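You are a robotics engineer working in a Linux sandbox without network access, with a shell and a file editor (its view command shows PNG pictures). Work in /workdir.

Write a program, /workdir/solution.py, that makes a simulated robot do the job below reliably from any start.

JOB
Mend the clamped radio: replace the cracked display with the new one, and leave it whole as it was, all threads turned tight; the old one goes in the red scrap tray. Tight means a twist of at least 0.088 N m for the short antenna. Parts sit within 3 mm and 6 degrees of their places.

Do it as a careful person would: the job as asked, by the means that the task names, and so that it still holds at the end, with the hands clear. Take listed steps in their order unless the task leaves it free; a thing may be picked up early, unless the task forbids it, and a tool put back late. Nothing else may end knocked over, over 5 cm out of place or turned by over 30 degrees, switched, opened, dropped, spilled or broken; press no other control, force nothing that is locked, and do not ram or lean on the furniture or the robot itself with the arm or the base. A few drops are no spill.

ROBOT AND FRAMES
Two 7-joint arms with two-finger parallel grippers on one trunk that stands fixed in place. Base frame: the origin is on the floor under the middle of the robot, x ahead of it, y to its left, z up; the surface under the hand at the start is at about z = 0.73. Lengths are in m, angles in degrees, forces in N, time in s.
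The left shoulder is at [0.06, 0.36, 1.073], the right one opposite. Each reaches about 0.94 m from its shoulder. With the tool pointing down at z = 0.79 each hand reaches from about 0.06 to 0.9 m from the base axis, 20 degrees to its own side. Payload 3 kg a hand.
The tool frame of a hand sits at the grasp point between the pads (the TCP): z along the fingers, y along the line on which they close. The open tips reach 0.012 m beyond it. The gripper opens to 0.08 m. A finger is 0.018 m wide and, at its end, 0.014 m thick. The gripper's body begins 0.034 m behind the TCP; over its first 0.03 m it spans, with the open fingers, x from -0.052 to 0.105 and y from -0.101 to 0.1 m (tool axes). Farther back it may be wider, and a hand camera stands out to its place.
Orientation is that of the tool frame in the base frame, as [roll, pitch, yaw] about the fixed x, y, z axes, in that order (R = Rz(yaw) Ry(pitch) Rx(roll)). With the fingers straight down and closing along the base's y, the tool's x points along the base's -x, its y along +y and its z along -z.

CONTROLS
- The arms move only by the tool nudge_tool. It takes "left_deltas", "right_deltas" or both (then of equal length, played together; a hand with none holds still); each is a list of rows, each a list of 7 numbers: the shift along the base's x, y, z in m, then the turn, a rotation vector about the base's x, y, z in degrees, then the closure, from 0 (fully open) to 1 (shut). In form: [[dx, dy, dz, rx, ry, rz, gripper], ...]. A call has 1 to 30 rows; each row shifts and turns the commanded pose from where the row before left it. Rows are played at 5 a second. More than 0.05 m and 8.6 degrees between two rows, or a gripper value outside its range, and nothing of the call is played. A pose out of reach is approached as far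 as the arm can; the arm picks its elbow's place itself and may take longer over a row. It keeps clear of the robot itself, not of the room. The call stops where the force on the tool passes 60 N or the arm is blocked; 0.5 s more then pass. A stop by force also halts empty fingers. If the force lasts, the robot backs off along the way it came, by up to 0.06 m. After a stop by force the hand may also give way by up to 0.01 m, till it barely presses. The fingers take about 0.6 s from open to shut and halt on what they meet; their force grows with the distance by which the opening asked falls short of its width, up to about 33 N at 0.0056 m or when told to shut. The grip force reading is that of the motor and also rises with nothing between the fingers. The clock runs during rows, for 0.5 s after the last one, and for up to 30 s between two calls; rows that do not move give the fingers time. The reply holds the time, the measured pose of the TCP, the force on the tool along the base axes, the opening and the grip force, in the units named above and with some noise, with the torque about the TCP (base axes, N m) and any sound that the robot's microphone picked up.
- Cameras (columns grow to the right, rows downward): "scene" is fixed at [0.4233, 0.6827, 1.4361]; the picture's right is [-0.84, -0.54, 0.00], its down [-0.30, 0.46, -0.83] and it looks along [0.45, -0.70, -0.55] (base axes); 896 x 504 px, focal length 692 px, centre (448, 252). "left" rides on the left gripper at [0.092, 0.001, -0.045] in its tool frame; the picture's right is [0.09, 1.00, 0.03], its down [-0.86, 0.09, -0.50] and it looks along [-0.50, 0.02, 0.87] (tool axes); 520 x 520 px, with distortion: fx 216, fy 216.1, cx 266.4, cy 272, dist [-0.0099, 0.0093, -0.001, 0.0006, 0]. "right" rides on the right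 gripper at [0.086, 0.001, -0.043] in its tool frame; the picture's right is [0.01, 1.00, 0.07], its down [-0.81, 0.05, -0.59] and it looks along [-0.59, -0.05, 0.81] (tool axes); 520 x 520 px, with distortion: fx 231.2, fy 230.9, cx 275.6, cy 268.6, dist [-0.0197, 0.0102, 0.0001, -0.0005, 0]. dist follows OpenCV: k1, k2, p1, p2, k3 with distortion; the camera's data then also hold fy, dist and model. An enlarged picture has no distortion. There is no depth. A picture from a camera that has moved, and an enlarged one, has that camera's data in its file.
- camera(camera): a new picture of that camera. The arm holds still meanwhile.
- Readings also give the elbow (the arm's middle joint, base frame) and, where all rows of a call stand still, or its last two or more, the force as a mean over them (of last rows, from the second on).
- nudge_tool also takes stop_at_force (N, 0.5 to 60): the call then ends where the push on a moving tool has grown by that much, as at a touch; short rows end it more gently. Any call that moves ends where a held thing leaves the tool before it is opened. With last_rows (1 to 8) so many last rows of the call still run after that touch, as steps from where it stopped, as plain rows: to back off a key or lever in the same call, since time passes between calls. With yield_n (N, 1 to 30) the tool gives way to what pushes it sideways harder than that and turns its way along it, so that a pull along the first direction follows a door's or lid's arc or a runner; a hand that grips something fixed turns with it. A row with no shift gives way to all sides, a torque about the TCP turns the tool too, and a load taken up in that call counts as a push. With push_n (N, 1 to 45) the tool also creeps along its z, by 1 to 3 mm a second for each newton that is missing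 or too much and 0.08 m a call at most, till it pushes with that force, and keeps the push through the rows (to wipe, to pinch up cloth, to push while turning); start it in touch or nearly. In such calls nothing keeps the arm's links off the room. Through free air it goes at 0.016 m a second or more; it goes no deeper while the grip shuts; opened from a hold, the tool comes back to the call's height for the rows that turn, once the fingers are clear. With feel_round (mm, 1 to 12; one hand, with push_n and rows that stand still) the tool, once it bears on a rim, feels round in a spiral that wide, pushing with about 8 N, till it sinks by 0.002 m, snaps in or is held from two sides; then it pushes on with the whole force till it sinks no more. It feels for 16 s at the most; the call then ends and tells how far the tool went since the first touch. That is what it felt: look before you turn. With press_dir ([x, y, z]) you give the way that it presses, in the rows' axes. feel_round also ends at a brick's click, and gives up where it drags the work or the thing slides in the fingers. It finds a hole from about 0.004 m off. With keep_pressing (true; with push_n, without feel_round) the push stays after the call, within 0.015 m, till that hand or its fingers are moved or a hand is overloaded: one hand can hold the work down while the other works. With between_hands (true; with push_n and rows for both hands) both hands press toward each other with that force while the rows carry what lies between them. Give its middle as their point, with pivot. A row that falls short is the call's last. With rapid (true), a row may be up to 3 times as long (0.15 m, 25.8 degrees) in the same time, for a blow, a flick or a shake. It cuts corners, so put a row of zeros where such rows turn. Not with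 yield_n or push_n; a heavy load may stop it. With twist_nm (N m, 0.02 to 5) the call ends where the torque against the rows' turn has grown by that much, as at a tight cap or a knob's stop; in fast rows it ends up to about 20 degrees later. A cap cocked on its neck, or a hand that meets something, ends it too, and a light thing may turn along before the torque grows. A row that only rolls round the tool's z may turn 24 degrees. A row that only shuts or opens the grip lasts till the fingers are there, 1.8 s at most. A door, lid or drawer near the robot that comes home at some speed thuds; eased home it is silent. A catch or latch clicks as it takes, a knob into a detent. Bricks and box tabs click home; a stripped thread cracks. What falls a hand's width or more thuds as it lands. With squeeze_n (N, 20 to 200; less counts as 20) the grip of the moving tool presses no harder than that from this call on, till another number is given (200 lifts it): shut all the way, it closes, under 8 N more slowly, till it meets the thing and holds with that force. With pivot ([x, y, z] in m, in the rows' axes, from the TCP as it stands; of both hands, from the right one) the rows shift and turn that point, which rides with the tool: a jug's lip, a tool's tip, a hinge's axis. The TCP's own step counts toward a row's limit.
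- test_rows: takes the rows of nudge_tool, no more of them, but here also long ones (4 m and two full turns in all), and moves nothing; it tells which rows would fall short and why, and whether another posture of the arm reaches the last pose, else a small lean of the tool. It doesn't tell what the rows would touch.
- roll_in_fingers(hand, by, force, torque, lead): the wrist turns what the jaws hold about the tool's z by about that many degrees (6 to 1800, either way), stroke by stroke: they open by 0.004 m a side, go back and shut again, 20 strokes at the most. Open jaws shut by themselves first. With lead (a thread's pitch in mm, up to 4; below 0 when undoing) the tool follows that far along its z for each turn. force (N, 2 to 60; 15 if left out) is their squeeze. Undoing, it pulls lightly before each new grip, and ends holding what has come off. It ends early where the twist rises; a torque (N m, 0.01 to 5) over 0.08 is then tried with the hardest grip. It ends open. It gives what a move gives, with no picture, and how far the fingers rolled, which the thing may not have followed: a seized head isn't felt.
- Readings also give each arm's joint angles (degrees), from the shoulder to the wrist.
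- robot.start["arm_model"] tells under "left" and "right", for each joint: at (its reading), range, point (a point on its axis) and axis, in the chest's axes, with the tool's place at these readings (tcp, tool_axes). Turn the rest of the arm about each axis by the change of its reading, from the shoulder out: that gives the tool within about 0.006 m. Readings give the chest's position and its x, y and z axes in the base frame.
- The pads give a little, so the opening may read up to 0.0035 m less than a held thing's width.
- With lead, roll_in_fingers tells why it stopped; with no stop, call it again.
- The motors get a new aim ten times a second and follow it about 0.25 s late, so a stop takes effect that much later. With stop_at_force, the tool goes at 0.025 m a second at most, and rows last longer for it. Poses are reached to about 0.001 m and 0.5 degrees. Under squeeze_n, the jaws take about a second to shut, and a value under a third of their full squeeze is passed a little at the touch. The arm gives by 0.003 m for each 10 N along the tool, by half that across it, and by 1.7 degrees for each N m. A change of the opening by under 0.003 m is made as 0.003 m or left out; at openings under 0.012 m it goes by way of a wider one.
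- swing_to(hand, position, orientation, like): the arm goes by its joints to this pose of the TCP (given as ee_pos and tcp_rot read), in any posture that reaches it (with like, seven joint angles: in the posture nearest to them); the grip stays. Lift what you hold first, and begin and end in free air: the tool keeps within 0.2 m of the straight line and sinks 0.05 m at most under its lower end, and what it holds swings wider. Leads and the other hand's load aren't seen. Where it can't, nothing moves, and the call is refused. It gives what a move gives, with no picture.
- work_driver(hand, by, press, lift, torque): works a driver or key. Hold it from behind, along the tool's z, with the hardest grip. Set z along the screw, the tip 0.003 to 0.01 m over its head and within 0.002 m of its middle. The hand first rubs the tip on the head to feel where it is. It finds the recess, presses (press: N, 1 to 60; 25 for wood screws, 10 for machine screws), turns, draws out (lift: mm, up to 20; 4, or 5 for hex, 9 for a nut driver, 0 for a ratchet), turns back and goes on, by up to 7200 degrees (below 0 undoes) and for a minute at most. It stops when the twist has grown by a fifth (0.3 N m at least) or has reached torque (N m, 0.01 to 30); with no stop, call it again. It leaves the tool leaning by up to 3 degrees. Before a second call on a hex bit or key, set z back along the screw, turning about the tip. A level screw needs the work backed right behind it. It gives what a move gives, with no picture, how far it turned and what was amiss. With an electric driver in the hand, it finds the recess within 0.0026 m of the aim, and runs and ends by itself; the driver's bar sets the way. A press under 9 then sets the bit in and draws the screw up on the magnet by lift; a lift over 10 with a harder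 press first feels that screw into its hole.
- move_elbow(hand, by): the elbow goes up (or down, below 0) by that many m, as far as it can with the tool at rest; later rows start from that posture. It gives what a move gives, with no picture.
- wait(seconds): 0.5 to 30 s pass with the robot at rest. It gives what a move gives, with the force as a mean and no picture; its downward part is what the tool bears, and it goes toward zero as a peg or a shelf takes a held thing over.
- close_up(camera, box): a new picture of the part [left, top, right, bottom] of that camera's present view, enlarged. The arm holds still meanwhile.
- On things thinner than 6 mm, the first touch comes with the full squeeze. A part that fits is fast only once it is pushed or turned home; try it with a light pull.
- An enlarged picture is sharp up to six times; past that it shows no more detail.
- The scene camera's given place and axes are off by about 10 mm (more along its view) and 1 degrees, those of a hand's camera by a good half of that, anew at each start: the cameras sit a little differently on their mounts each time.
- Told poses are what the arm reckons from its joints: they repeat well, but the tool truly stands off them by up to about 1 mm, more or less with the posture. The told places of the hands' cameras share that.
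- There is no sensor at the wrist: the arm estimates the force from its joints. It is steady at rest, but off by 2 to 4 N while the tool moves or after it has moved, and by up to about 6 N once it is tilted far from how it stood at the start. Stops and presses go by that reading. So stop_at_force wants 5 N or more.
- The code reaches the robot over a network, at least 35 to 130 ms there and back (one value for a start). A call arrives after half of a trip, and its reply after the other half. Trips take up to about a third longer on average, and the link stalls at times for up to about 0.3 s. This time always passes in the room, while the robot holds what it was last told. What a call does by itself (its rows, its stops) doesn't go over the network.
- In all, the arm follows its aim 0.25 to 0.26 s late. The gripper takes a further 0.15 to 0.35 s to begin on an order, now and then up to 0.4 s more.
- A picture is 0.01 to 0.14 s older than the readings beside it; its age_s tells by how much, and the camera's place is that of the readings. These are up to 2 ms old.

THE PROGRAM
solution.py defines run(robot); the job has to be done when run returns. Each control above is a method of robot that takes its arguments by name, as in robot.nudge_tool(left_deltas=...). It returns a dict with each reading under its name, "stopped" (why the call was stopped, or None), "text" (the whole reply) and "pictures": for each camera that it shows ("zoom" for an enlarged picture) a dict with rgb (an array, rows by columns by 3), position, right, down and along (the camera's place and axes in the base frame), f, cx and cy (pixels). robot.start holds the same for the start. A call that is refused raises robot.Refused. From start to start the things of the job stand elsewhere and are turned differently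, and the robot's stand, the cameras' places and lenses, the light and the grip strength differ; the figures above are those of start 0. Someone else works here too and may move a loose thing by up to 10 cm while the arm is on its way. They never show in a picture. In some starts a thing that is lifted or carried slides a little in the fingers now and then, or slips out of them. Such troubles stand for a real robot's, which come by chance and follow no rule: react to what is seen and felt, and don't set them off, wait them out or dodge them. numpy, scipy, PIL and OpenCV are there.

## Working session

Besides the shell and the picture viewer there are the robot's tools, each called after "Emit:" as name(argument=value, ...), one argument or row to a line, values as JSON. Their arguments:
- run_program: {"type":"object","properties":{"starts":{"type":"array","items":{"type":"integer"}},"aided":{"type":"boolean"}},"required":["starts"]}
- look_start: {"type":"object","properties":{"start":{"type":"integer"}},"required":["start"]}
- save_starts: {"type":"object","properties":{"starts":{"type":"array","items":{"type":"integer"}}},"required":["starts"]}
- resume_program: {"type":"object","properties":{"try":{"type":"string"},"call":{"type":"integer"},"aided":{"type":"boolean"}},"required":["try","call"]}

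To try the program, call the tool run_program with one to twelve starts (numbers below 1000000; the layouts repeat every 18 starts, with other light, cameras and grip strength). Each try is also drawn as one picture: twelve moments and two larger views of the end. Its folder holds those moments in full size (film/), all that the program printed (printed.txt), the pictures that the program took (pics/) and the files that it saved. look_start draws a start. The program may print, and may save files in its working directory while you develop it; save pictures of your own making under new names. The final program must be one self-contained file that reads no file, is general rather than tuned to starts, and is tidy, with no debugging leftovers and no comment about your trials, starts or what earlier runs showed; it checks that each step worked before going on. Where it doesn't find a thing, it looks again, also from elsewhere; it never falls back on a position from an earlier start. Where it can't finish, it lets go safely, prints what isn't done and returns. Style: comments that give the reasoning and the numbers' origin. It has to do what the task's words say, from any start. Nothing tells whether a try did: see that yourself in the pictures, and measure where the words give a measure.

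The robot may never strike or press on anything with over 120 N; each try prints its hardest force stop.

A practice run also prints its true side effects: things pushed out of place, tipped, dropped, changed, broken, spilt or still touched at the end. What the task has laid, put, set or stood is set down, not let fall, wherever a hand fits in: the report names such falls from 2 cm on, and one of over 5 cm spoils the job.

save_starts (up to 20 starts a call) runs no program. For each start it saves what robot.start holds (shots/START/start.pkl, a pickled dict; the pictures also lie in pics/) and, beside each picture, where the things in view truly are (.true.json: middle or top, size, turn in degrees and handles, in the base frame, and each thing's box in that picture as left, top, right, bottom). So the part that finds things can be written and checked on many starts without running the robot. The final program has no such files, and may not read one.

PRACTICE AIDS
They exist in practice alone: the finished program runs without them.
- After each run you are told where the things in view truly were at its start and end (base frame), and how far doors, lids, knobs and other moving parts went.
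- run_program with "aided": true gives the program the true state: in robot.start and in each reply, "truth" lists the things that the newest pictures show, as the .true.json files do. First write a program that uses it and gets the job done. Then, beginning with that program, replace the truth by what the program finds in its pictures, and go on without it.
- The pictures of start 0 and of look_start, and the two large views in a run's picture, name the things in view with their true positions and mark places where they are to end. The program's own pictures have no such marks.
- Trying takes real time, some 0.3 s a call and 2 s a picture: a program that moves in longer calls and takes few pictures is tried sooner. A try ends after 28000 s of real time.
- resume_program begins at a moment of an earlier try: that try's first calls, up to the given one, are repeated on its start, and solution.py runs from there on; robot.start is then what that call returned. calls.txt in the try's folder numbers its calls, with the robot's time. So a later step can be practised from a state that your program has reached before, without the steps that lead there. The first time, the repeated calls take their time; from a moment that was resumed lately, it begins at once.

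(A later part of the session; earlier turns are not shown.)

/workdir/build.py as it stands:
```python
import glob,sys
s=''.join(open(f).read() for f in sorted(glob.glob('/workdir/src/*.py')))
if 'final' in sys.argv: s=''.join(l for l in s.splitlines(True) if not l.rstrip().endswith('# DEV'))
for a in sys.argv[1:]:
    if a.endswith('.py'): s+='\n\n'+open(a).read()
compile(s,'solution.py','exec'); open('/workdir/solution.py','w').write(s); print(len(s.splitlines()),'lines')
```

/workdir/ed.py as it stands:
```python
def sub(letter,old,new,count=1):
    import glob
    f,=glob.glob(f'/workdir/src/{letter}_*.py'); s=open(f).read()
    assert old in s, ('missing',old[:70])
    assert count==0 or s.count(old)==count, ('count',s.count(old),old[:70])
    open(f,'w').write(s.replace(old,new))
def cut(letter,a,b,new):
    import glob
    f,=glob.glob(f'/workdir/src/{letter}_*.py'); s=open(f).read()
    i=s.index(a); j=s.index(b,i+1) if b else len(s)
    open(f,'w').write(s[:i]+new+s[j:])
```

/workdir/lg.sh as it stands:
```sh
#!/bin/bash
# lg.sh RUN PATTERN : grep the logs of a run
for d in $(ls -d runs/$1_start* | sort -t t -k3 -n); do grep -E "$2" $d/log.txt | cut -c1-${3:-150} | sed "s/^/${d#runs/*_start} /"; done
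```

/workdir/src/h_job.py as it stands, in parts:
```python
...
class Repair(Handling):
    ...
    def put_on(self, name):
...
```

```bash
cd /workdir && diff -r src_v6 src | head -120; grep -n "persist" drop.py; python build.py
```

```text
diff -r src_v6/e_hand.py src/e_hand.py
38c38
<             self.joints = own["joint angles"]
---
>             self.joints, self.force = own["joint angles"], np.array(own["wrist_force"])
40c40
<             self.force = np.array(own.get("mean force", own["wrist_force"])); self.q = own["joint angles"]  # DEV
---
>             self.q = own["joint angles"]  # DEV
93d92
<             self.aim = self.T
94a94,97
>             if np.linalg.norm(self.force) > 10:  # give way, or the next move would drag along what was met
>                 back = 0.005 * unit(self.force) + (0 if stopped else (self.T - T)[:3, 3])
>                 self.play([[*back / 4, 0, 0, 0]] * 4)
>             self.aim = self.T
diff -r src_v6/g_handling.py src/g_handling.py
133a134,135
>         # In the tray, slanting fingers may meet the rim first, when the part is already below it.
>         early = apply(left_at, part.shape.points)[:, 2].min() - floor > (0.014 if into_tray else 0.008)
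135c137
<         if not hand.balked and (not borne or apply(left_at, part.shape.points)[:, 2].min() > floor + 0.008):
---
>         if not hand.balked and (early or not borne):
diff -r src_v6/h_job.py src/h_job.py
10a11
>     ORDER = ["new display", "housing", "channel knob", "volume knob", "antenna"]  # the leaflet's
45c46
<                 "housing": (tool_pose((0, 0, top - 0.012)), 35, (-0.1, 0.1, 0)),
---
>                 "housing": (tool_pose((0, 0, top - 0.012)), 35, (-0.05, 0.12, 0)),
99a101
>         hand.heard = ""
116,118c118,120
<         if self.in_tray(part.middle):  # if it has fallen in, set it down properly where the fingers fit beside it
<             if not part.done and (self.hardship(part) > 4 or not self.carry(part, spots)):
<                 print("The cracked display has fallen into the tray and stays as it lies.")
---
>         if self.in_tray(part.middle) and part.points[:, 2].min() < self.level + 0.012:  # not across the rim
>             if not part.done:
>                 print("The cracked display slipped and fell into the tray; it stays as it lies.")
174a177,186
>     def listen(self):
>         """A knob pops as it comes off: if that was heard unasked, the fitted ones have to be looked for."""
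>         heard = self.left.heard + self.right.heard
>         self.left.heard = self.right.heard = ""
>         knobs = [part for name, part in self.parts.items() if part.done and name.endswith("knob")]
>         if knobs and "pop" in heard:
>             for knob in knobs:
>                 knob.done, self.missing[knob] = False, knob.home[:3, 3]
>             raise Mishap("a knob has come off again")
> 
181,182c193,197
<         self.lift_off(part) if part.on_radio() else self.fetch(part)
<         hand.heard = ""
---
>         if part.on_radio():
>             self.lift_off(part)
>         else:
>             self.fetch(part)
>         self.listen()
197a213,217
>     def build_up(self, last):
>         """Fit a part, and before it any earlier one that has come off again."""
>         for name in self.ORDER[:self.ORDER.index(last) + 1]:
>             self.put_on(name)
> 
237,238d256
<         """Stripping, and then building up in the leaflet's order."""
<         outer = ["antenna", "volume knob", "channel knob", "housing"]
240c258
<                 *[(f"take off the {name}", self.take_off, name) for name in outer],
---
>                 *[(f"take off the {name}", self.take_off, name) for name in self.ORDER[:0:-1]],
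242c260
<                 *[(f"fit the {name}", self.put_on, name) for name in ["new display", *outer[::-1]]],
---
>                 *[(f"fit the {name}", self.build_up, name) for name in self.ORDER],
56:            repair.persist(*([repair.put_on, step[1]] if what.startswith("fit") else step))
59:                repair.persist(lambda: (repair.fetch(part), repair.park(repair.left)))
1951 lines
```

```bash
cd /workdir && cat > e1.py <<'E'
from ed import *
sub('h','''        for name in self.ORDER[:self.ORDER.index(last) + 1]:
            self.put_on(name)
''','''        for name in self.ORDER[:self.ORDER.index(last)]:
            if not self.parts[name].done:
                self.put_on(name)
        self.put_on(last)
''')
E
python e1.py && python build.py
```

```text
1953 lines
```

Emit:
run_program(
  starts=[84,85,86,87,88,89,90,91,92,93,94,95],
)

```text
start 84: the program ran to its end; ended at 1179 s after 799 calls; force stops 0; side effects: none; picture: runs/035_start84/film.png
truly, at the start (base frame, m): new display middle [0.615, 0.037, 0.705], turned 120.0 degrees; radio housing middle [0.751, 0.077, 0.776], turned -79.0 degrees; channel knob middle [0.759, 0.076, 0.844], turned -79.0 degrees; volume knob middle [0.762, 0.057, 0.842], turned -79.0 degrees; short antenna middle [0.754, 0.099, 0.875], turned -79.0 degrees; cracked display middle [0.744, 0.076, 0.805], turned -79.0 degrees; red scrap tray top [0.679, -0.081, 0.69], turned 81.0 degrees; tube cap middle [0.54, 0.354, 0.696], turned 91.0 degrees; bottle cap middle [0.521, 0.447, 0.698], turned 88.0 degrees; swab tube middle [0.688, 0.38, 0.721], turned -43.0 degrees; brush cap middle [0.643, 0.458, 0.706], turned 47.0 degrees; dusting brush middle [0.696, 0.488, 0.727], turned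 -64.0 degrees; air blower middle [0.777, 0.385, 0.739], turned -46.0 degrees
truly, at the end (base frame, m): new display middle [0.744, 0.075, 0.805], turned -79.0 degrees; radio housing middle [0.751, 0.077, 0.776], turned -78.0 degrees; channel knob middle [0.759, 0.076, 0.844], turned -78.0 degrees; volume knob middle [0.762, 0.057, 0.842], turned 124.0 degrees; short antenna middle [0.754, 0.099, 0.875], turned 139.0 degrees; cracked display middle [0.682, -0.081, 0.709], turned -135.0 degrees; red scrap tray top [0.679, -0.081, 0.69], turned 81.0 degrees; bottle cap middle [0.521, 0.447, 0.698], turned 88.0 degrees; cleaning caddy middle [0.561, 0.629, 0.699], turned -82.0 degrees; brush cap middle [0.643, 0.458, 0.706], turned 47.0 degrees; tube cap middle [0.54, 0.354, 0.696], turned 91.0 degrees; dusting brush middle [0.696, 0.488, 0.727], turned -64.0 degrees; swab tube middle [0.688, 0.381, 0.721], turned -42.0 degrees; cleaner bottle middle [0.766, 0.533, 0.731], turned -84.0 degrees
The radio is mended.

start 85: the program ran to its end; ended at 632 s after 328 calls; force stops 0; side effects: none; picture: runs/035_start85/film.png
truly, at the start (base frame, m): new display middle [0.611, -0.144, 0.695], turned -75.0 degrees; radio housing middle [0.601, 0.047, 0.765], turned -95.0 degrees; channel knob middle [0.607, 0.045, 0.831], turned -95.0 degrees; volume knob middle [0.606, 0.027, 0.83], turned -95.0 degrees; short antenna middle [0.609, 0.066, 0.862], turned -95.0 degrees; cracked display middle [0.594, 0.048, 0.793], turned -95.0 degrees; red scrap tray top [0.705, 0.01, 0.68], turned 68.0 degrees; air blower middle [0.721, 0.314, 0.724], turned -136.0 degrees; swab tube middle [0.67, 0.421, 0.708], turned -141.0 degrees; brush cap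 middle [0.504, 0.366, 0.694], turned 50.0 degrees; dusting brush middle [0.561, 0.453, 0.713], turned -109.0 degrees; antenna holder middle [0.814, 0.262, 0.687], turned -103.0 degrees; cleaner bottle middle [0.76, 0.455, 0.717], turned -98.0 degrees
truly, at the end (base frame, m): new display middle [0.594, 0.047, 0.793], turned -95.0 degrees; radio housing middle [0.601, 0.046, 0.765], turned -95.0 degrees; channel knob middle [0.607, 0.045, 0.831], turned -95.0 degrees; volume knob middle [0.606, 0.027, 0.83], turned -95.0 degrees; short antenna middle [0.609, 0.066, 0.862], turned -165.0 degrees; cracked display middle [0.704, 0.008, 0.699], turned 105.0 degrees; red scrap tray top [0.706, 0.01, 0.68], turned 68.0 degrees; battery pocket middle [0.456, -0.512, 0.745], turned -125.0 degrees; battery pocket middle [0.58, -0.491, 0.745], turned -70.0 degrees; dusting brush middle [0.561, 0.453, 0.713], turned -109.0 degrees; bottle cap middle [0.507, 0.455, 0.688], turned 92.0 degrees; tube cap middle [0.436, 0.422, 0.685], turned 38.0 degrees; cleaning caddy middle [0.606, 0.605, 0.688], turned -94.0 degrees; brush cap middle [0.504, 0.366, 0.694], turned 50.0 degrees; charger cover middle [0.752, -0.589, 0.766], turned -57.0 degrees; swab tube middle [0.67, 0.421, 0.708], turned -141.0 degrees
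The radio is mended.

start 86: the program ran to its end; ended at 664 s after 327 calls; force stops 0; side effects: none; picture: runs/035_start86/film.png
truly, at the start (base frame, m): new display middle [0.518, 0.131, 0.745], turned 100.0 degrees; radio housing middle [0.683, 0.19, 0.816], turned -81.0 degrees; channel knob middle [0.689, 0.189, 0.884], turned -81.0 degrees; volume knob middle [0.692, 0.17, 0.882], turned -81.0 degrees; short antenna middle [0.686, 0.21, 0.915], turned -81.0 degrees; cracked display middle [0.675, 0.188, 0.845], turned -81.0 degrees; red scrap tray top [0.593, -0.013, 0.73], turned -64.0 degrees; swab tube middle [0.604, 0.489, 0.76], turned -65.0 degrees; scrap tray middle [0.593, -0.013, 0.737], turned -64.0 degrees; tube cap middle [0.436, 0.543, 0.736], turned 133.0 degrees; antenna holder middle [0.733, 0.44, 0.737], turned -91.0 degrees; brush cap middle [0.566, 0.581, 0.745], turned 137.0 degrees; display holder middle [0.763, 0.031, 0.733], turned 43.0 degrees
truly, at the end (base frame, m): new display middle [0.676, 0.188, 0.845], turned -81.0 degrees; radio housing middle [0.683, 0.19, 0.816], turned -81.0 degrees; channel knob middle [0.689, 0.189, 0.884], turned -81.0 degrees; volume knob middle [0.692, 0.17, 0.882], turned -81.0 degrees; short antenna middle [0.686, 0.21, 0.915], turned 68.0 degrees; cracked display middle [0.593, -0.014, 0.749], turned 150.0 degrees; red scrap tray top [0.593, -0.014, 0.73], turned -64.0 degrees; tube cap middle [0.436, 0.543, 0.736], turned 133.0 degrees; bottle cap middle [0.436, 0.628, 0.738], turned 101.0 degrees; brush cap middle [0.566, 0.581, 0.745], turned 137.0 degrees; dusting brush middle [0.596, 0.651, 0.765], turned -45.0 degrees; swab tube middle [0.604, 0.489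, 0.76], turned -65.0 degrees; cleaner bottle middle [0.674, 0.639, 0.769], turned -102.0 degrees; cleaning caddy middle [0.518, 0.799, 0.739], turned -78.0 degrees; antenna holder middle [0.733, 0.44, 0.737], turned -91.0 degrees; battery pocket middle [0.755, -0.447, 0.748], turned -101.0 degrees
The radio is mended.

start 87: the program ran to its end; ended at 636 s after 335 calls; force stops 0; side effects: none; picture: runs/035_start87/film.png
truly, at the start (base frame, m): new display middle [0.695, 0.033, 0.749], turned 153.0 degrees; radio housing middle [0.648, -0.088, 0.822], turned -103.0 degrees; channel knob middle [0.654, -0.091, 0.891], turned -103.0 degrees; volume knob middle [0.65, -0.109, 0.889], turned -103.0 degrees; short antenna middle [0.659, -0.07, 0.922], turned -103.0 degrees; cracked display middle [0.642, -0.086, 0.851], turned -103.0 degrees; red scrap tray top [0.556, -0.252, 0.734], turned 92.0 degrees; brush cap middle [0.673, 0.227, 0.748], turned 118.0 degrees; tube cap middle [0.594, 0.299, 0.739], turned 102.0 degrees; dusting brush middle [0.716, 0.308, 0.767], turned -136.0 degrees; swab tube middle [0.785, 0.262, 0.762], turned -106.0 degrees; air blower middle [0.816, 0.195, 0.778], turned -114.0 degrees; bottle cap middle [0.576, 0.369, 0.741], turned 41.0 degrees; antenna holder middle [0.789, 0.13, 0.742], turned -88.0 degrees; scrap tray middle [0.556, -0.252, 0.741], turned 92.0 degrees
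truly, at the end (base frame, m): new display middle [0.642, -0.086, 0.851], turned -103.0 degrees; radio housing middle [0.648, -0.088, 0.822], turned -103.0 degrees; channel knob middle [0.654, -0.091, 0.891], turned -104.0 degrees; volume knob middle [0.65, -0.109, 0.889], turned -102.0 degrees; short antenna middle [0.659, -0.07, 0.923], turned 169.0 degrees; cracked display middle [0.556, -0.252, 0.753], turned 135.0 degrees; red scrap tray top [0.556, -0.252, 0.734], turned 92.0 degrees; battery pocket middle [0.431, -0.673, 0.747], turned -55.0 degrees; battery pocket middle [0.577, -0.645, 0.747], turned -118.0 degrees; bottle cap middle [0.576, 0.369, 0.741], turned 41.0 degrees; charger cover middle [0.695, -0.733, 0.769], turned -125.0 degrees; tube cap middle [0.594, 0.299, 0.739], turned 102.0 degrees; cleaning caddy middle [0.74, 0.507, 0.742], turned -105.0 degrees; scrap tray middle [0.556, -0.252, 0.741], turned 92.0 degrees; dusting brush middle [0.716, 0.308, 0.767], turned -136.0 degrees
The radio is mended.

start 88: the program ran to its end; ended at 604 s after 319 calls; force stops 0; side effects: none; picture: runs/035_start88/film.png
truly, at the start (base frame, m): new display middle [0.746, -0.036, 0.726], turned -175.0 degrees; radio housing middle [0.633, 0.082, 0.802], turned -82.0 degrees; channel knob middle [0.64, 0.081, 0.874], turned -82.0 degrees; volume knob middle [0.643, 0.063, 0.873], turned -82.0 degrees; short antenna middle [0.637, 0.103, 0.907], turned -82.0 degrees; cracked display middle [0.626, 0.081, 0.833], turned -82.0 degrees; red scrap tray top [0.611, -0.077, 0.71], turned -143.0 degrees; swab tube middle [0.61, 0.424, 0.741], turned -122.0 degrees; scrap tray middle [0.611, -0.077, 0.717], turned -143.0 degrees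; brush cap middle [0.536, 0.436, 0.726], turned 137.0 degrees
truly, at the end (base frame, m): new display middle [0.626, 0.081, 0.833], turned -82.0 degrees; radio housing middle [0.634, 0.083, 0.802], turned -82.0 degrees; channel knob middle [0.64, 0.081, 0.874], turned -82.0 degrees; volume knob middle [0.643, 0.063, 0.873], turned -81.0 degrees; short antenna middle [0.637, 0.103, 0.907], turned -98.0 degrees; cracked display middle [0.613, -0.078, 0.73], turned -165.0 degrees; red scrap tray top [0.611, -0.077, 0.71], turned -143.0 degrees; bottle cap middle [0.447, 0.554, 0.718], turned 107.0 degrees; dusting brush middle [0.579, 0.553, 0.746], turned -141.0 degrees; tube cap middle [0.403, 0.477, 0.716], turned 148.0 degrees; brush cap middle [0.536, 0.436, 0.726], turned 137.0 degrees; battery pocket middle [0.638, -0.496, 0.759], turned -96.0 degrees; cleaner bottle middle [0.65, 0.569, 0.75], turned -106.0 degrees; cleaning caddy middle [0.481, 0.713, 0.719], turned -85.0 degrees; swab tube middle [0.61, 0.424, 0.741], turned -122.0 degrees; battery pocket middle [0.721, -0.551, 0.759], turned -95.0 degrees
The radio is mended.

start 89: the program ran to its end; ended at 1045 s after 618 calls; force stops 1, the hardest at 88 N; side effects: none; picture: runs/035_start89/film.png
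truly, at the start (base frame, m): new display middle [0.784, -0.168, 0.713], turned 126.0 degrees; radio housing middle [0.652, -0.011, 0.789], turned -94.0 degrees; channel knob middle [0.658, -0.013, 0.861], turned -94.0 degrees; volume knob middle [0.657, -0.032, 0.859], turned -94.0 degrees; short antenna middle [0.66, 0.009, 0.894], turned -94.0 degrees; cracked display middle [0.644, -0.01, 0.819], turned -94.0 degrees; red scrap tray top [0.535, -0.182, 0.697], turned -107.0 degrees; swab tube middle [0.65, 0.348, 0.725], turned -130.0 degrees; air blower middle [0.778, 0.304, 0.742], turned -111.0 degrees; antenna holder middle [0.784, 0.19, 0.705], turned -144.0 degrees; brush cap middle [0.61, 0.402, 0.711], turned 133.0 degrees; dusting brush middle [0.689, 0.443, 0.73], turned -58.0 degrees
truly, at the end (base frame, m): new display middle [0.644, -0.01, 0.819], turned -94.0 degrees; radio housing middle [0.652, -0.01, 0.789], turned -94.0 degrees; channel knob middle [0.658, -0.013, 0.861], turned -108.0 degrees; volume knob middle [0.657, -0.032, 0.859], turned -94.0 degrees; short antenna middle [0.66, 0.009, 0.894], turned 126.0 degrees; cracked display middle [0.536, -0.183, 0.717], turned -150.0 degrees; red scrap tray top [0.535, -0.182, 0.697], turned -107.0 degrees; battery pocket middle [0.514, -0.596, 0.761], turned -119.0 degrees; battery pocket middle [0.581, -0.611, 0.761], turned -86.0 degrees; tube cap middle [0.489, 0.43, 0.702], turned 98.0 degrees; bottle cap middle [0.596, 0.497, 0.705], turned 49.0 degrees; brush cap middle [0.61, 0.402, 0.711], turned 133.0 degrees; charger cover middle [0.721, -0.667, 0.782], turned -96.0 degrees; cleaning caddy middle [0.652, 0.631, 0.705], turned -98.0 degrees; dusting brush middle [0.689, 0.443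, 0.73], turned -58.0 degrees; swab tube middle [0.65, 0.348, 0.725], turned -130.0 degrees
The radio is mended.

start 90: the program ran to its end; ended at 844 s after 548 calls; force stops 0; side effects: none; picture: runs/035_start90/film.png
truly, at the start (base frame, m): new display middle [0.9, -0.13, 0.75], turned 23.0 degrees; radio housing middle [0.699, 0.078, 0.825], turned -87.0 degrees; channel knob middle [0.706, 0.076, 0.897], turned -87.0 degrees; volume knob middle [0.707, 0.057, 0.896], turned -87.0 degrees; short antenna middle [0.705, 0.099, 0.93], turned -87.0 degrees; cracked display middle [0.692, 0.077, 0.856], turned -87.0 degrees; red scrap tray top [0.671, -0.069, 0.734], turned -139.0 degrees; scrap tray middle [0.671, -0.069, 0.741], turned -139.0 degrees; display holder middle [0.78, -0.185, 0.738], turned 35.0 degrees; brush cap middle [0.578, 0.395, 0.749], turned 93.0 degrees; swab tube middle [0.68, 0.408, 0.764], turned -114.0 degrees
truly, at the end (base frame, m): new display middle [0.691, 0.077, 0.856], turned -87.0 degrees; radio housing middle [0.699, 0.078, 0.825], turned -87.0 degrees; channel knob middle [0.706, 0.076, 0.897], turned -103.0 degrees; volume knob middle [0.707, 0.057, 0.896], turned -87.0 degrees; short antenna middle [0.705, 0.099, 0.93], turned 95.0 degrees; cracked display middle [0.672, -0.069, 0.754], turned -150.0 degrees; red scrap tray top [0.672, -0.07, 0.734], turned -139.0 degrees; battery pocket middle [0.602, -0.517, 0.755], turned -122.0 degrees; dusting brush middle [0.63, 0.533, 0.77], turned -142.0 degrees; tube cap middle [0.563, 0.467, 0.74], turned 137.0 degrees; brush cap middle [0.578, 0.395, 0.749], turned 93.0 degrees; cleaning caddy middle [0.63, 0.67, 0.743], turned -93.0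 degrees; swab tube middle [0.68, 0.408, 0.764], turned -114.0 degrees; battery pocket middle [0.735, -0.506, 0.755], turned -103.0 degrees; cleaner bottle middle [0.799, 0.522, 0.774], turned -85.0 degrees; charger cover middle [0.836, -0.593, 0.776], turned -100.0 degrees
The radio is mended.

start 91: the program ran to its end; ended at 833 s after 467 calls; force stops 0; side effects: none; picture: runs/035_start91/film.png
truly, at the start (base frame, m): new display middle [0.761, 0.015, 0.743], turned 4.0 degrees; radio housing middle [0.71, 0.104, 0.817], turned -82.0 degrees; channel knob middle [0.717, 0.103, 0.889], turned -82.0 degrees; volume knob middle [0.72, 0.084, 0.888], turned -82.0 degrees; short antenna middle [0.714, 0.126, 0.922], turned -82.0 degrees; cracked display middle [0.703, 0.103, 0.848], turned -82.0 degrees; red scrap tray top [0.536, 0.047, 0.726], turned -78.0 degrees; tube cap middle [0.509, 0.363, 0.733], turned 145.0 degrees; brush cap middle [0.51, 0.437, 0.743], turned 134.0 degrees; dusting brush middle [0.636, 0.458, 0.765], turned -129.0 degrees; swab tube middle [0.67, 0.397, 0.759], turned -134.0 degrees; bottle cap middle [0.53, 0.5, 0.736], turned 128.0 degrees
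truly, at the end (base frame, m): new display middle [0.703, 0.102, 0.848], turned -81.0 degrees; radio housing middle [0.71, 0.103, 0.817], turned -81.0 degrees; channel knob middle [0.717, 0.103, 0.889], turned -81.0 degrees; volume knob middle [0.72, 0.084, 0.888], turned -81.0 degrees; short antenna middle [0.714, 0.126, 0.922], turned -94.0 degrees; cracked display middle [0.539, 0.047, 0.747], turned -120.0 degrees; red scrap tray top [0.536, 0.047, 0.726], turned -78.0 degrees; bottle cap middle [0.53, 0.5, 0.736], turned 128.0 degrees; brush cap middle [0.51, 0.437, 0.743], turned 134.0 degrees; cleaning caddy middle [0.587, 0.643, 0.736], turned -88.0 degrees; dusting brush middle [0.636, 0.458, 0.765], turned -129.0 degrees; tube cap middle [0.509, 0.363, 0.733], turned 145.0 degrees; swab tube middle [0.67, 0.397, 0.759], turned -134.0 degrees; cleaner bottle middle [0.778, 0.54, 0.769], turned -56.0 degrees; battery pocket middle [0.761, -0.454, 0.746], turned -93.0 degrees; air blower middle [0.815, 0.446, 0.778], turned -133.0 degrees
The radio is mended.

start 92: the program ran to its end; ended at 696 s after 372 calls; force stops 0; side effects: none; picture: runs/035_start92/film.png
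truly, at the start (base frame, m): new display middle [0.654, 0.005, 0.733], turned -175.0 degrees; radio housing middle [0.627, 0.117, 0.802], turned -89.0 degrees; channel knob middle [0.634, 0.116, 0.867], turned -89.0 degrees; volume knob middle [0.634, 0.097, 0.865], turned -89.0 degrees; short antenna middle [0.634, 0.137, 0.897], turned -89.0 degrees; cracked display middle [0.62, 0.117, 0.829], turned -89.0 degrees; red scrap tray top [0.529, -0.05, 0.719], turned 100.0 degrees; brush cap middle [0.556, 0.436, 0.736], turned 85.0 degrees; scrap tray middle [0.529, -0.05, 0.726], turned 100.0 degrees; swab tube middle [0.644, 0.419, 0.751], turned -77.0 degrees; tube cap middle [0.511, 0.463, 0.725], turned 73.0 degrees; bottle cap middle [0.441, 0.516, 0.728], turned 142.0 degrees; dusting brush middle [0.613, 0.525, 0.757], turned -50.0 degrees
truly, at the end (base frame, m): new display middle [0.62, 0.117, 0.829], turned -89.0 degrees; radio housing middle [0.627, 0.117, 0.802], turned -89.0 degrees; channel knob middle [0.634, 0.116, 0.867], turned -89.0 degrees; volume knob middle [0.634, 0.097, 0.865], turned -77.0 degrees; short antenna middle [0.634, 0.137, 0.897], turned -135.0 degrees; cracked display middle [0.532, -0.053, 0.737], turned -120.0 degrees; red scrap tray top [0.529, -0.05, 0.719], turned 100.0 degrees; battery pocket middle [0.566, -0.53, 0.762], turned -125.0 degrees; bottle cap middle [0.441, 0.516, 0.728], turned 142.0 degrees; tube cap middle [0.511, 0.463, 0.725], turned 73.0 degrees; dusting brush middle [0.613, 0.525, 0.757], turned -50.0 degrees; battery pocket middle [0.634, -0.528, 0.762], turned -118.0 degrees; brush cap middle [0.556, 0.436, 0.736], turned 85.0 degrees; cleaning caddy middle [0.557, 0.662, 0.729], turned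 -89.0 degrees; swab tube middle [0.644, 0.419, 0.751], turned -77.0 degrees; air blower middle [0.763, 0.477, 0.769], turned -106.0 degrees
The radio is mended.

start 93: the program ran to its end; ended at 719 s after 424 calls; force stops 0; side effects: none; picture: runs/035_start93/film.png
truly, at the start (base frame, m): new display middle [0.681, 0.127, 0.746], turned 142.0 degrees; radio housing middle [0.618, 0.053, 0.82], turned -92.0 degrees; channel knob middle [0.625, 0.05, 0.891], turned -92.0 degrees; volume knob middle [0.624, 0.032, 0.89], turned -92.0 degrees; short antenna middle [0.626, 0.073, 0.924], turned -92.0 degrees; cracked display middle [0.611, 0.053, 0.851], turned -92.0 degrees; red scrap tray top [0.503, -0.098, 0.729], turned 93.0 degrees; brush cap middle [0.573, 0.377, 0.744], turned 66.0 degrees; tube cap middle [0.536, 0.424, 0.735], turned 65.0 degrees; scrap tray middle [0.503, -0.098, 0.736], turned 93.0 degrees
truly, at the end (base frame, m): new display middle [0.611, 0.052, 0.851], turned -91.0 degrees; radio housing middle [0.617, 0.052, 0.82], turned -91.0 degrees; channel knob middle [0.625, 0.05, 0.891], turned -92.0 degrees; volume knob middle [0.624, 0.032, 0.89], turned -91.0 degrees; short antenna middle [0.626, 0.073, 0.924], turned 175.0 degrees; cracked display middle [0.506, -0.098, 0.75], turned -120.0 degrees; red scrap tray top [0.503, -0.098, 0.729], turned 93.0 degrees; battery pocket middle [0.518, -0.588, 0.748], turned -101.0 degrees; dusting brush middle [0.573, 0.497, 0.763], turned -110.0 degrees; bottle cap middle [0.517, 0.477, 0.737], turned 71.0 degrees; cleaning caddy middle [0.56, 0.647, 0.738], turned -72.0 degrees; battery pocket middle [0.621, -0.58, 0.748], turned -89.0 degrees; tube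 cap middle [0.536, 0.424, 0.735], turned 65.0 degrees; swab tube middle [0.629, 0.46, 0.758], turned -44.0 degrees; brush cap middle [0.573, 0.377, 0.744], turned 66.0 degrees; charger cover middle [0.771, -0.595, 0.77], turned -122.0 degrees
The radio is mended.

start 94: the program ran to its end; ended at 625 s after 319 calls; force stops 0; side effects: none; picture: runs/035_start94/film.png
truly, at the start (base frame, m): new display middle [0.506, -0.213, 0.749], turned 76.0 degrees; radio housing middle [0.558, 0.008, 0.827], turned -92.0 degrees; channel knob middle [0.565, 0.006, 0.901], turned -92.0 degrees; volume knob middle [0.564, -0.013, 0.9], turned -92.0 degrees; short antenna middle [0.566, 0.028, 0.936], turned -92.0 degrees; cracked display middle [0.551, 0.008, 0.859], turned -92.0 degrees; red scrap tray top [0.652, -0.075, 0.731], turned 82.0 degrees; swab tube middle [0.594, 0.315, 0.76], turned -78.0 degrees; air blower middle [0.663, 0.361, 0.777], turned -145.0 degrees; brush cap middle [0.497, 0.416, 0.746], turned 85.0 degrees; cleaner bottle middle [0.619, 0.434, 0.769], turned -75.0 degrees; tube cap middle [0.425, 0.361, 0.737], turned 115.0 degrees; antenna holder middle [0.708, 0.188, 0.74], turned -120.0 degrees; dusting brush middle [0.587, 0.49, 0.765], turned -91.0 degrees
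truly, at the end (base frame, m): new display middle [0.551, 0.008, 0.859], turned -92.0 degrees; radio housing middle [0.559, 0.008, 0.827], turned -92.0 degrees; channel knob middle [0.565, 0.006, 0.901], turned -92.0 degrees; volume knob middle [0.564, -0.013, 0.9], turned -94.0 degrees; short antenna middle [0.566, 0.028, 0.936], turned 144.0 degrees; cracked display middle [0.652, -0.077, 0.753], turned 105.0 degrees; red scrap tray top [0.652, -0.075, 0.732], turned 82.0 degrees; battery pocket middle [0.454, -0.641, 0.759], turned -56.0 degrees; dusting brush middle [0.587, 0.49, 0.765], turned -91.0 degrees; battery pocket middle [0.553, -0.66, 0.759], turned -130.0 degrees; bottle cap middle [0.449, 0.439, 0.74], turned 130.0 degrees; cleaning caddy middle [0.512, 0.649, 0.74], turned -86.0 degrees; brush cap middle [0.497, 0.416, 0.746], turned 85.0 degrees; cleaner bottle middle [0.619, 0.434, 0.769], turned -75.0 degrees; tube cap middle [0.425, 0.361, 0.737], turned 115.0 degrees; swab tube middle [0.594, 0.315, 0.76], turned -78.0 degrees
The radio is mended.

start 95: the program ran to its end; ended at 748 s after 380 calls; force stops 0; side effects: none; picture: runs/035_start95/film.png
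truly, at the start (base frame, m): new display middle [0.728, -0.049, 0.742], turned -177.0 degrees; radio housing middle [0.712, 0.068, 0.811], turned -105.0 degrees; channel knob middle [0.718, 0.064, 0.877], turned -105.0 degrees; volume knob middle [0.713, 0.046, 0.876], turned -105.0 degrees; short antenna middle [0.724, 0.086, 0.907], turned -105.0 degrees; cracked display middle [0.705, 0.07, 0.839], turned -105.0 degrees; red scrap tray top [0.812, -0.031, 0.728], turned -81.0 degrees
truly, at the end (base frame, m): new display middle [0.705, 0.07, 0.839], turned -105.0 degrees; radio housing middle [0.712, 0.068, 0.811], turned -105.0 degrees; channel knob middle [0.718, 0.064, 0.877], turned -106.0 degrees; volume knob middle [0.713, 0.046, 0.876], turned -105.0 degrees; short antenna middle [0.724, 0.086, 0.907], turned 105.0 degrees; cracked display middle [0.793, -0.017, 0.746], turned 60.0 degrees; red scrap tray top [0.81, -0.031, 0.728], turned -81.0 degrees; battery pocket middle [0.489, -0.547, 0.756], turned -105.0 degrees; battery pocket middle [0.57, -0.567, 0.756], turned -117.0 degrees; tube cap middle [0.633, 0.5, 0.734], turned 93.0 degrees; charger cover middle [0.751, -0.611, 0.778], turned -111.0 degrees; bottle cap middle [0.724, 0.525, 0.736], turned 115.0 degrees; brush cap middle [0.751, 0.416, 0.744], turned 35.0 degrees; circuit card middle [0.662, -0.831, 0.763], turned -105.0 degrees; dusting brush middle [0.83, 0.534, 0.764], turned -135.0 degrees
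The radio is mended.
```

```bash
cd /workdir && ./lg.sh 035 'RECOVER|off [0-9]|blocked|passed|60 N' 130; echo; grep -v "candidate\|ways\|untwist\|route" runs/035_start89/log.txt | sed -n '/=== fit the new/,$p' | sed 's/  */ /g' | cut -c1-170 | head -110
```

```text
84  518.1 RECOVER the volume knob is not where it should be
84  942.2 RECOVER the volume knob does not go on
89  559.9 RECOVER the new display has slid in the fingers
89  573.2 RECOVER the place for the new display is not free
89  591.7 RECOVER the new display is not where it should be
89  716.1 !! None stopped in row 8 (right hand): the force on the tool passed its limit at 88 N (the reading [ 0.5438 -0.0452  0.757 
89  716.1 off 0.02046389153962933 0.5336758019173428 [46.6, 45.2, -1.7, 104.7, -55.1, 62.1, -33.0] [-1.6 -0.6  2.9]
89  716.1 RECOVER the right hand did not get where it was sent
90  217.5 RECOVER the antenna is not where it should be
90  695.5 RECOVER the antenna has slid in the fingers
93  564.7 RECOVER the antenna is not where it should be

 355.2 ===== fit the new display
 363.0 plan new display 53 4.8
 363.0 pick new display right [ 0.7846 -0.167 0.7299] [ 4. -9. 22.]
 369.9 mount right [ 0.6 -2.9 1.4] 0.92
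 376.4 still new display 0.86 [-1.6 -1.4 0. ] 0.2
 384.7 close new display 0.044 0.0435 1
 385.9 plan new display 10 1.2
 385.9 placing new display right [ 0.48 -0.01 0.7296] [10. -0. 90.]
 391.9 hold new display 0.25 [-2. 0.2 1.8] [ 1.2 -0. -1.6]
 396.8 set down new display 0.2
 399.0 still new display 0.81 [-0.0789 -0.1821 0. ] 14.8
 404.7 pick new display left [ 0.4807 -0.0067 0.7299] [ 0. 0. -90.]
 411.3 still new display 0.96 [0.3 1.4 0. ] 14.7
 420.0 close new display 0.044 0.0435 1
 427.1 hold new display 0.33 [-0.4868 -0.2693 0.4797] [ 0.1 -0.5 -0.4]
 432.5 slide new display [0. 0.] [ 0.2 -0.1 44.2]
 436.7 slide new display [ 0.4 -0.7] [ 0.8 -1.1 44.7]
 441.0 slide new display [0.8 0. ] [ 1.1 0.2 45.1]
 445.5 slide new display [-0.4 -0.7] [-0.8 -1. 43.2]
 449.9 slide new display [-0.8 -1.4] [-0.7 -1.2 43.5]
 456.7 slide new display [-1.4 -0.8] [-2.4 -1.4 8.2]
 461.0 slide new display [-1.8 -1.5] [-2.5 -1.6 8.3]
 465.0 hold new display 0.32 [0.1614 0.0018 0.1124] [ 0.1 -0.1 -0.2]
 470.5 slide new display [0. 0.] [-0.6 0. 43.2]
 480.5 slide new display [-0.8 0. ] [-2.4 -0.8 8. ]
 485.0 slide new display [-2.3 -0.8] [-2.4 -1.2 7.9]
 489.4 slide new display [-1.4 -0.8] [-2.6 -1. 7.9]
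 493.7 slide new display [-1.8 -1.5] [-2.4 -1.4 8. ]
 498.2 slide new display [-1.6 0. ] [-2.3 -0.7 8. ]
 502.5 slide new display [-2.8 -1.6] [-2.5 -1.6 7.9]
 506.9 slide new display [-2.4 0. ] [-2.3 -0.2 7.9]
 511.2 slide new display [-3.1 -0.8] [-2.3 -0.4 7.5]
 515.6 slide new display [-2.3 0.8] [-2.4 1. 7.6]
 520.1 slide new display [-1.4 0.8] [-2.6 0.2 7.8]
 524.6 slide new display [-3.2 0. ] [-2.5 -0.3 7.6]
 528.9 slide new display [-0.4 -0.7] [-2.3 -1.4 7.7]
 533.2 slide new display [-0.8 -1.4] [-2.2 -1.9 7.6]
 537.6 slide new display [-3.1 0.8] [-2.6 0.4 7.7]
 541.7 slide new display [-0.4 0.7] [-2.3 0. 7.5]
 546.0 slide new display [-1.8 1.5] [-2.2 0.9 7.5]
 550.4 slide new display [-1.2 -2.1] [-2.4 -2.3 7.5]
 555.7 slide new display [-2.3 -2.3] [-2.2 -2.9 7.5]
 559.9 hold new display 0.59 [-29.8 -0.1 -9.3] [ 0.1 -66.8 -0.8]
 559.9 RECOVER the new display has slid in the fingers
 559.9 plan new display 12 1.8
 559.9 placing new display left [0.565 0.0344 0.7478] [ 48. -48. -135.]
 568.8 hold new display 0.08 [-0.0307 0. -0.0733] [ 0.1 -0. -0.2]
 573.2 set down new display -13.4
 573.2 RECOVER the place for the new display is not free
 573.2 plan new display 12 2.7
 573.2 placing new display left [ 0.4887 -0.0035 0.7478] [ 65. 18. -75.]
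 580.2 hold new display 0.09 [ 0.0676 -0. 0.1603] [ 0.1 -0. -0.1]
 584.5 set down new display -15.5
 586.9 still new display 0.42 [5.3 3.9 0. ] 3.5
 586.9 pick new display left [ 0.4962 -0.0025 0.7299] [ 0. 0. -77.]
 591.7 still new display 0.06 [-1.5 -4.7 0. ] 1.9
 591.7 RECOVER the new display is not where it should be
 636.9 locate new display 0.64 [0.4868 0.0261 0.699 ]
 658.3 plan new display 418 11.3
 658.3 pick new display left [0.4913 0.0064 0.709 ] [ -0. 0. -167.]
 667.8 still new display 0.57 [-0.0014 0.0532 0. ] 0.1
 676.1 close new display 0.0399 0.0405 1
 677.4 plan new display 9 11.3
 677.4 placing new display left [ 0.55 -0.06 0.7098] [-0. -0. 30.]
 688.4 hold new display 0.77 [-0.4888 -0.0436 0.7496] [-0. -0.5 -0. ]
 693.4 set down new display -0.9
 695.6 still new display 0.95 [-0.8977 -0.2475 0. ] 0.1
 701.7 roll guess [4.] 47 [29.8, -39.0, -64.4, 154.5, -45.1, 34.4, 1.9] [0.45 0.5578 1. ]
 703.5 plan new display 173 5.4
 703.5 pick new display right [ 0.5426 -0.0456 0.709 ] [-43. -25. 120.]
 716.1 !! None stopped in row 8 (right hand): the force on the tool passed its limit at 88 N (the reading [ 0.5438 -0.0452 0.757 ]
 716.1 off 0.02046389153962933 0.5336758019173428 [46.6, 45.2, -1.7, 104.7, -55.1, 62.1, -33.0] [-1.6 -0.6 2.9]
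 716.1 RECOVER the right hand did not get where it was sent
 722.9 roll guess [-4.] -35 [19.7, -30.4, -53.7, 156.3, -28.2, 28.1, -10.1] [ 0.45 -0.5582 1. ]
 724.4 plan new display 173 5.4
 724.4 pick new display right [ 0.5426 -0.0456 0.709 ] [-43. -25. 120.]
 734.1 still new display 0.74 [-0.048 -0.6669 0. ] 0.5
 742.3 close new display 0.0427 0.0435 1
 743.5 plan new display 12 3.3
 743.5 placing new display right [ 0.4746 -0.072 0.7298] [ -35. 20. -120.]
 752.7 hold new display 0.57 [-0.588 0.0007 1.1574] [0.1 0.9 0.2]
 757.5 set down new display -0.8
 759.7 still new display 0.69 [1.3 1.2 0. ] 0.2
 770.4 pick new display left [ 0.4718 -0.0772 0.7299] [ 0. -0. -120.]
 777.5 still new display 0.89 [0.7468 0.7112 0. ] 0.2
 785.8 close new display 0.0428 0.0435 1
 793.7 hold new display 0.99 [ 1.6 -0. 0.2] [ 0.1 1.5 -0.4]
 802.1 slide new display [0. 0.] [-0.1 -0. -0.3]
 805.7 still new display 0.81 [-0.2294 0.1395 0. ] 0.0
 805.7 ===== fit the housing
 805.7 pick housing left [0.5695 0.1204 0.8037] [ 0. -0. -75.]
 810.7 still housing 0.9 [0.5 3.4 0. ] 2.0
 819.4 close housing 0.0617 0.0621 1
 826.1 hold housing 0.67 [-0.2406 0.0063 -0.2671] [ 0.1 -0.3 0.2]
 840.0 slide housing [0. 0.] [ 0. -0.1 0.1]
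 843.8 still housing 0.7 [-0.0198 -0.2692 0. ] 0.0
 843.8 ===== fit the channel knob
 843.8 pick channel knob left [0.7211 0.1096 0.7074] [ -0. 0. -75.]
 849.0 still channel knob 0.97 [-0.6811 -0.0144 0. ] 0.0
 857.1 close channel knob 0.0137 0.0145 1
 863.1 hold channel knob 0.87 [-0.1117 0.0012 -0.1527] [-0. -0. 0.]
 867.3 slide channel knob [0. 0.] [ 0.5 -0.1 9.5]
 873.6 slide channel knob [0.8 0. ] [0.7 0. 1.4]
 884.8 !! snap stopped in row 18 (left hand): the force on the tool changed by as much as was asked; the [ 0.6595 -0.0124 0.8832]
 884.8 press channel knob 48 0.7 4.5
 885.8 still channel knob 0.99 [ 0.291 -0.1736 0. ] 0.0
 885.8 ===== fit the volume knob
 885.8 pick volume knob left [0.6907 0.1699 0.7074] [ 0. -0. -135.]
 890.6 still volume knob 0.9 [-0.2636 0.3803 0. ] 0.0
 898.0 close volume knob 0.0179 0.0184 1
```

```bash
cd /workdir && awk '$1+0<=430' runs/035_start89/log.txt | grep -E "ways|candidate|locate|still new|hold new|mount" | sed 's/  */ /g' | cut -c1-170; cat t_v.py; grep -n "" runs/035_start89/calls.txt | awk '$0 ~ / 7[01][0-9]\.| 72[0-9]\./' | cut -c1-150 | head -30
```

```text
 10.9 mount left [ 2.2 -3.1 -1. ] 0.97
 56.7 locate scrap tray 0.78 [ 0.536 -0.1822 0.6934]
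 94.3 candidate new display 0.11 0.0 5 [0.7945 0.1939 0.699 ] [-0.7974 0.6035 0. ] -217
 94.3 ways [0.63 0.52 0.44 0.48 0.38 0.32 0.35 0.37] [ 2. 0.2 0.2 0.2 -1.2 -1.4 -0.9 -0.7]
 94.3 candidate new display 0.63 0.0 4 [ 0.7846 -0.167 0.7136] [0. 0. 1.] -143
 94.3 candidate new display 0.18 0.0 5 [ 0.7626 -0.2413 0.699 ] [ 0.997 -0.0769 0. ] -4
 94.3 candidate new display 0.15 0.0 5 [0.6124 0.3895 0.7151] [-0.6978 0.7163 0. ] 44
 94.3 candidate new display 0.19 0.0 5 [0.7919 0.412 0.7151] [-0.8169 0.5768 0. ] 55
 94.3 candidate new display 0.23 0.0 4 [0.6379 0.0028 0.8709] [-0.0665 -0.9978 0. ] -4
 94.3 locate new display 0.63 [ 0.7846 -0.167 0.6934]
 233.4 ways [0.62 0.23] [0. 0.]
 259.7 ways [0.69 0.54 0.44 0.6 0.31 0.42] [ 0. -0.4 -0.2 0. 0. 0. ]
 286.8 ways [0.73 0.54 0.37 0.47 0.21 0.17] [ 0. -0.2 -0.2 0. 0. 0. ]
 323.5 ways [0.67 0.41 0.38 0.67] [ 1.2 -0.1 0. -0.3]
 355.2 ways [0.69 0.5 0.4 0.44 0.25 0.26 0.24 0.23] [ 0.6 -0.1 0.2 -0.3 0. -0.2 -0.3 -0.5]
 369.9 mount right [ 0.6 -2.9 1.4] 0.92
 376.4 still new display 0.86 [-1.6 -1.4 0. ] 0.2
 376.4 ways [0.67 0.4 0.35 0.34 0.24 0.23 0.24 0.26] [ 1.1 0.2 0.2 0.2 -0.6 -0.7 -0.2 -0.2]
 391.9 hold new display 0.25 [-2. 0.2 1.8] [ 1.2 -0. -1.6]
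 399.0 still new display 0.81 [-0.0789 -0.1821 0. ] 14.8
 399.0 ways [0.63 0.4 0.33 0.35 0.18 0.18 0.2 0.25] [ 1.1 0.2 0.2 0.1 -0.6 -0.6 -0.2 -0.2]
 411.3 still new display 0.96 [0.3 1.4 0. ] 14.7
 411.3 ways [0.76 0.52 0.37 0.45 0.23 0.17 0.16 0.2 ] [ 0.5 -0.1 -0.2 -0.2 -0.1 -0.2 -0.5 -0.6]
 427.1 hold new display 0.33 [-0.4868 -0.2693 0.4797] [ 0.1 -0.5 -0.4]
from dev import *
use('abcdefgh')
import sys
ims=[]; A=sys.argv[1:]
for run,t0,t1 in zip(A[::3],A[1::3],A[2::3]):
  for t,c,x in kept(run if '/' in run else 'runs/'+run.replace('_','_start'),globals()):
    if t in('still','hold') and float(t0)<=c<=float(t1):
        name,pts,T,v=x
        sh={**{k:s for k,(s,_) in radio_parts().items()},'new display':display_shape(),'scrap tray':tray_shape()}[name]
        sh=sh.scaled(np.ptp(pts,axis=0)/sh.size)
        im=draw(v,sh,apply(T,sh.points),globals())
        im=cv2.resize(im,(400,400),interpolation=cv2.INTER_AREA); cv2.putText(im,f'{run[-2:]} {t} {c:.0f} {name}',(5,20),0,0.6,(255,255,0),2); ims.append(im)
sheet(ims[:12],'/tmp/v.png',4)
449:449 701.7 s nudge_tool
450:450 703.5 s swing_to
451:451 703.8 s test_rows
452:452 703.9 s test_rows
453:453 709.5 s nudge_tool
454:454 713.9 s swing_to
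455:455 716.1 s nudge_tool
456:456 716.2 s test_rows
457:457 722.9 s nudge_tool
458:458 724.4 s swing_to
459:459 724.7 s test_rows
460:460 724.8 s test_rows
```

```bash
cd /workdir && export OMP_NUM_THREADS=1 && python t_v.py 035_89 370 700
```

```text
(no output)
```

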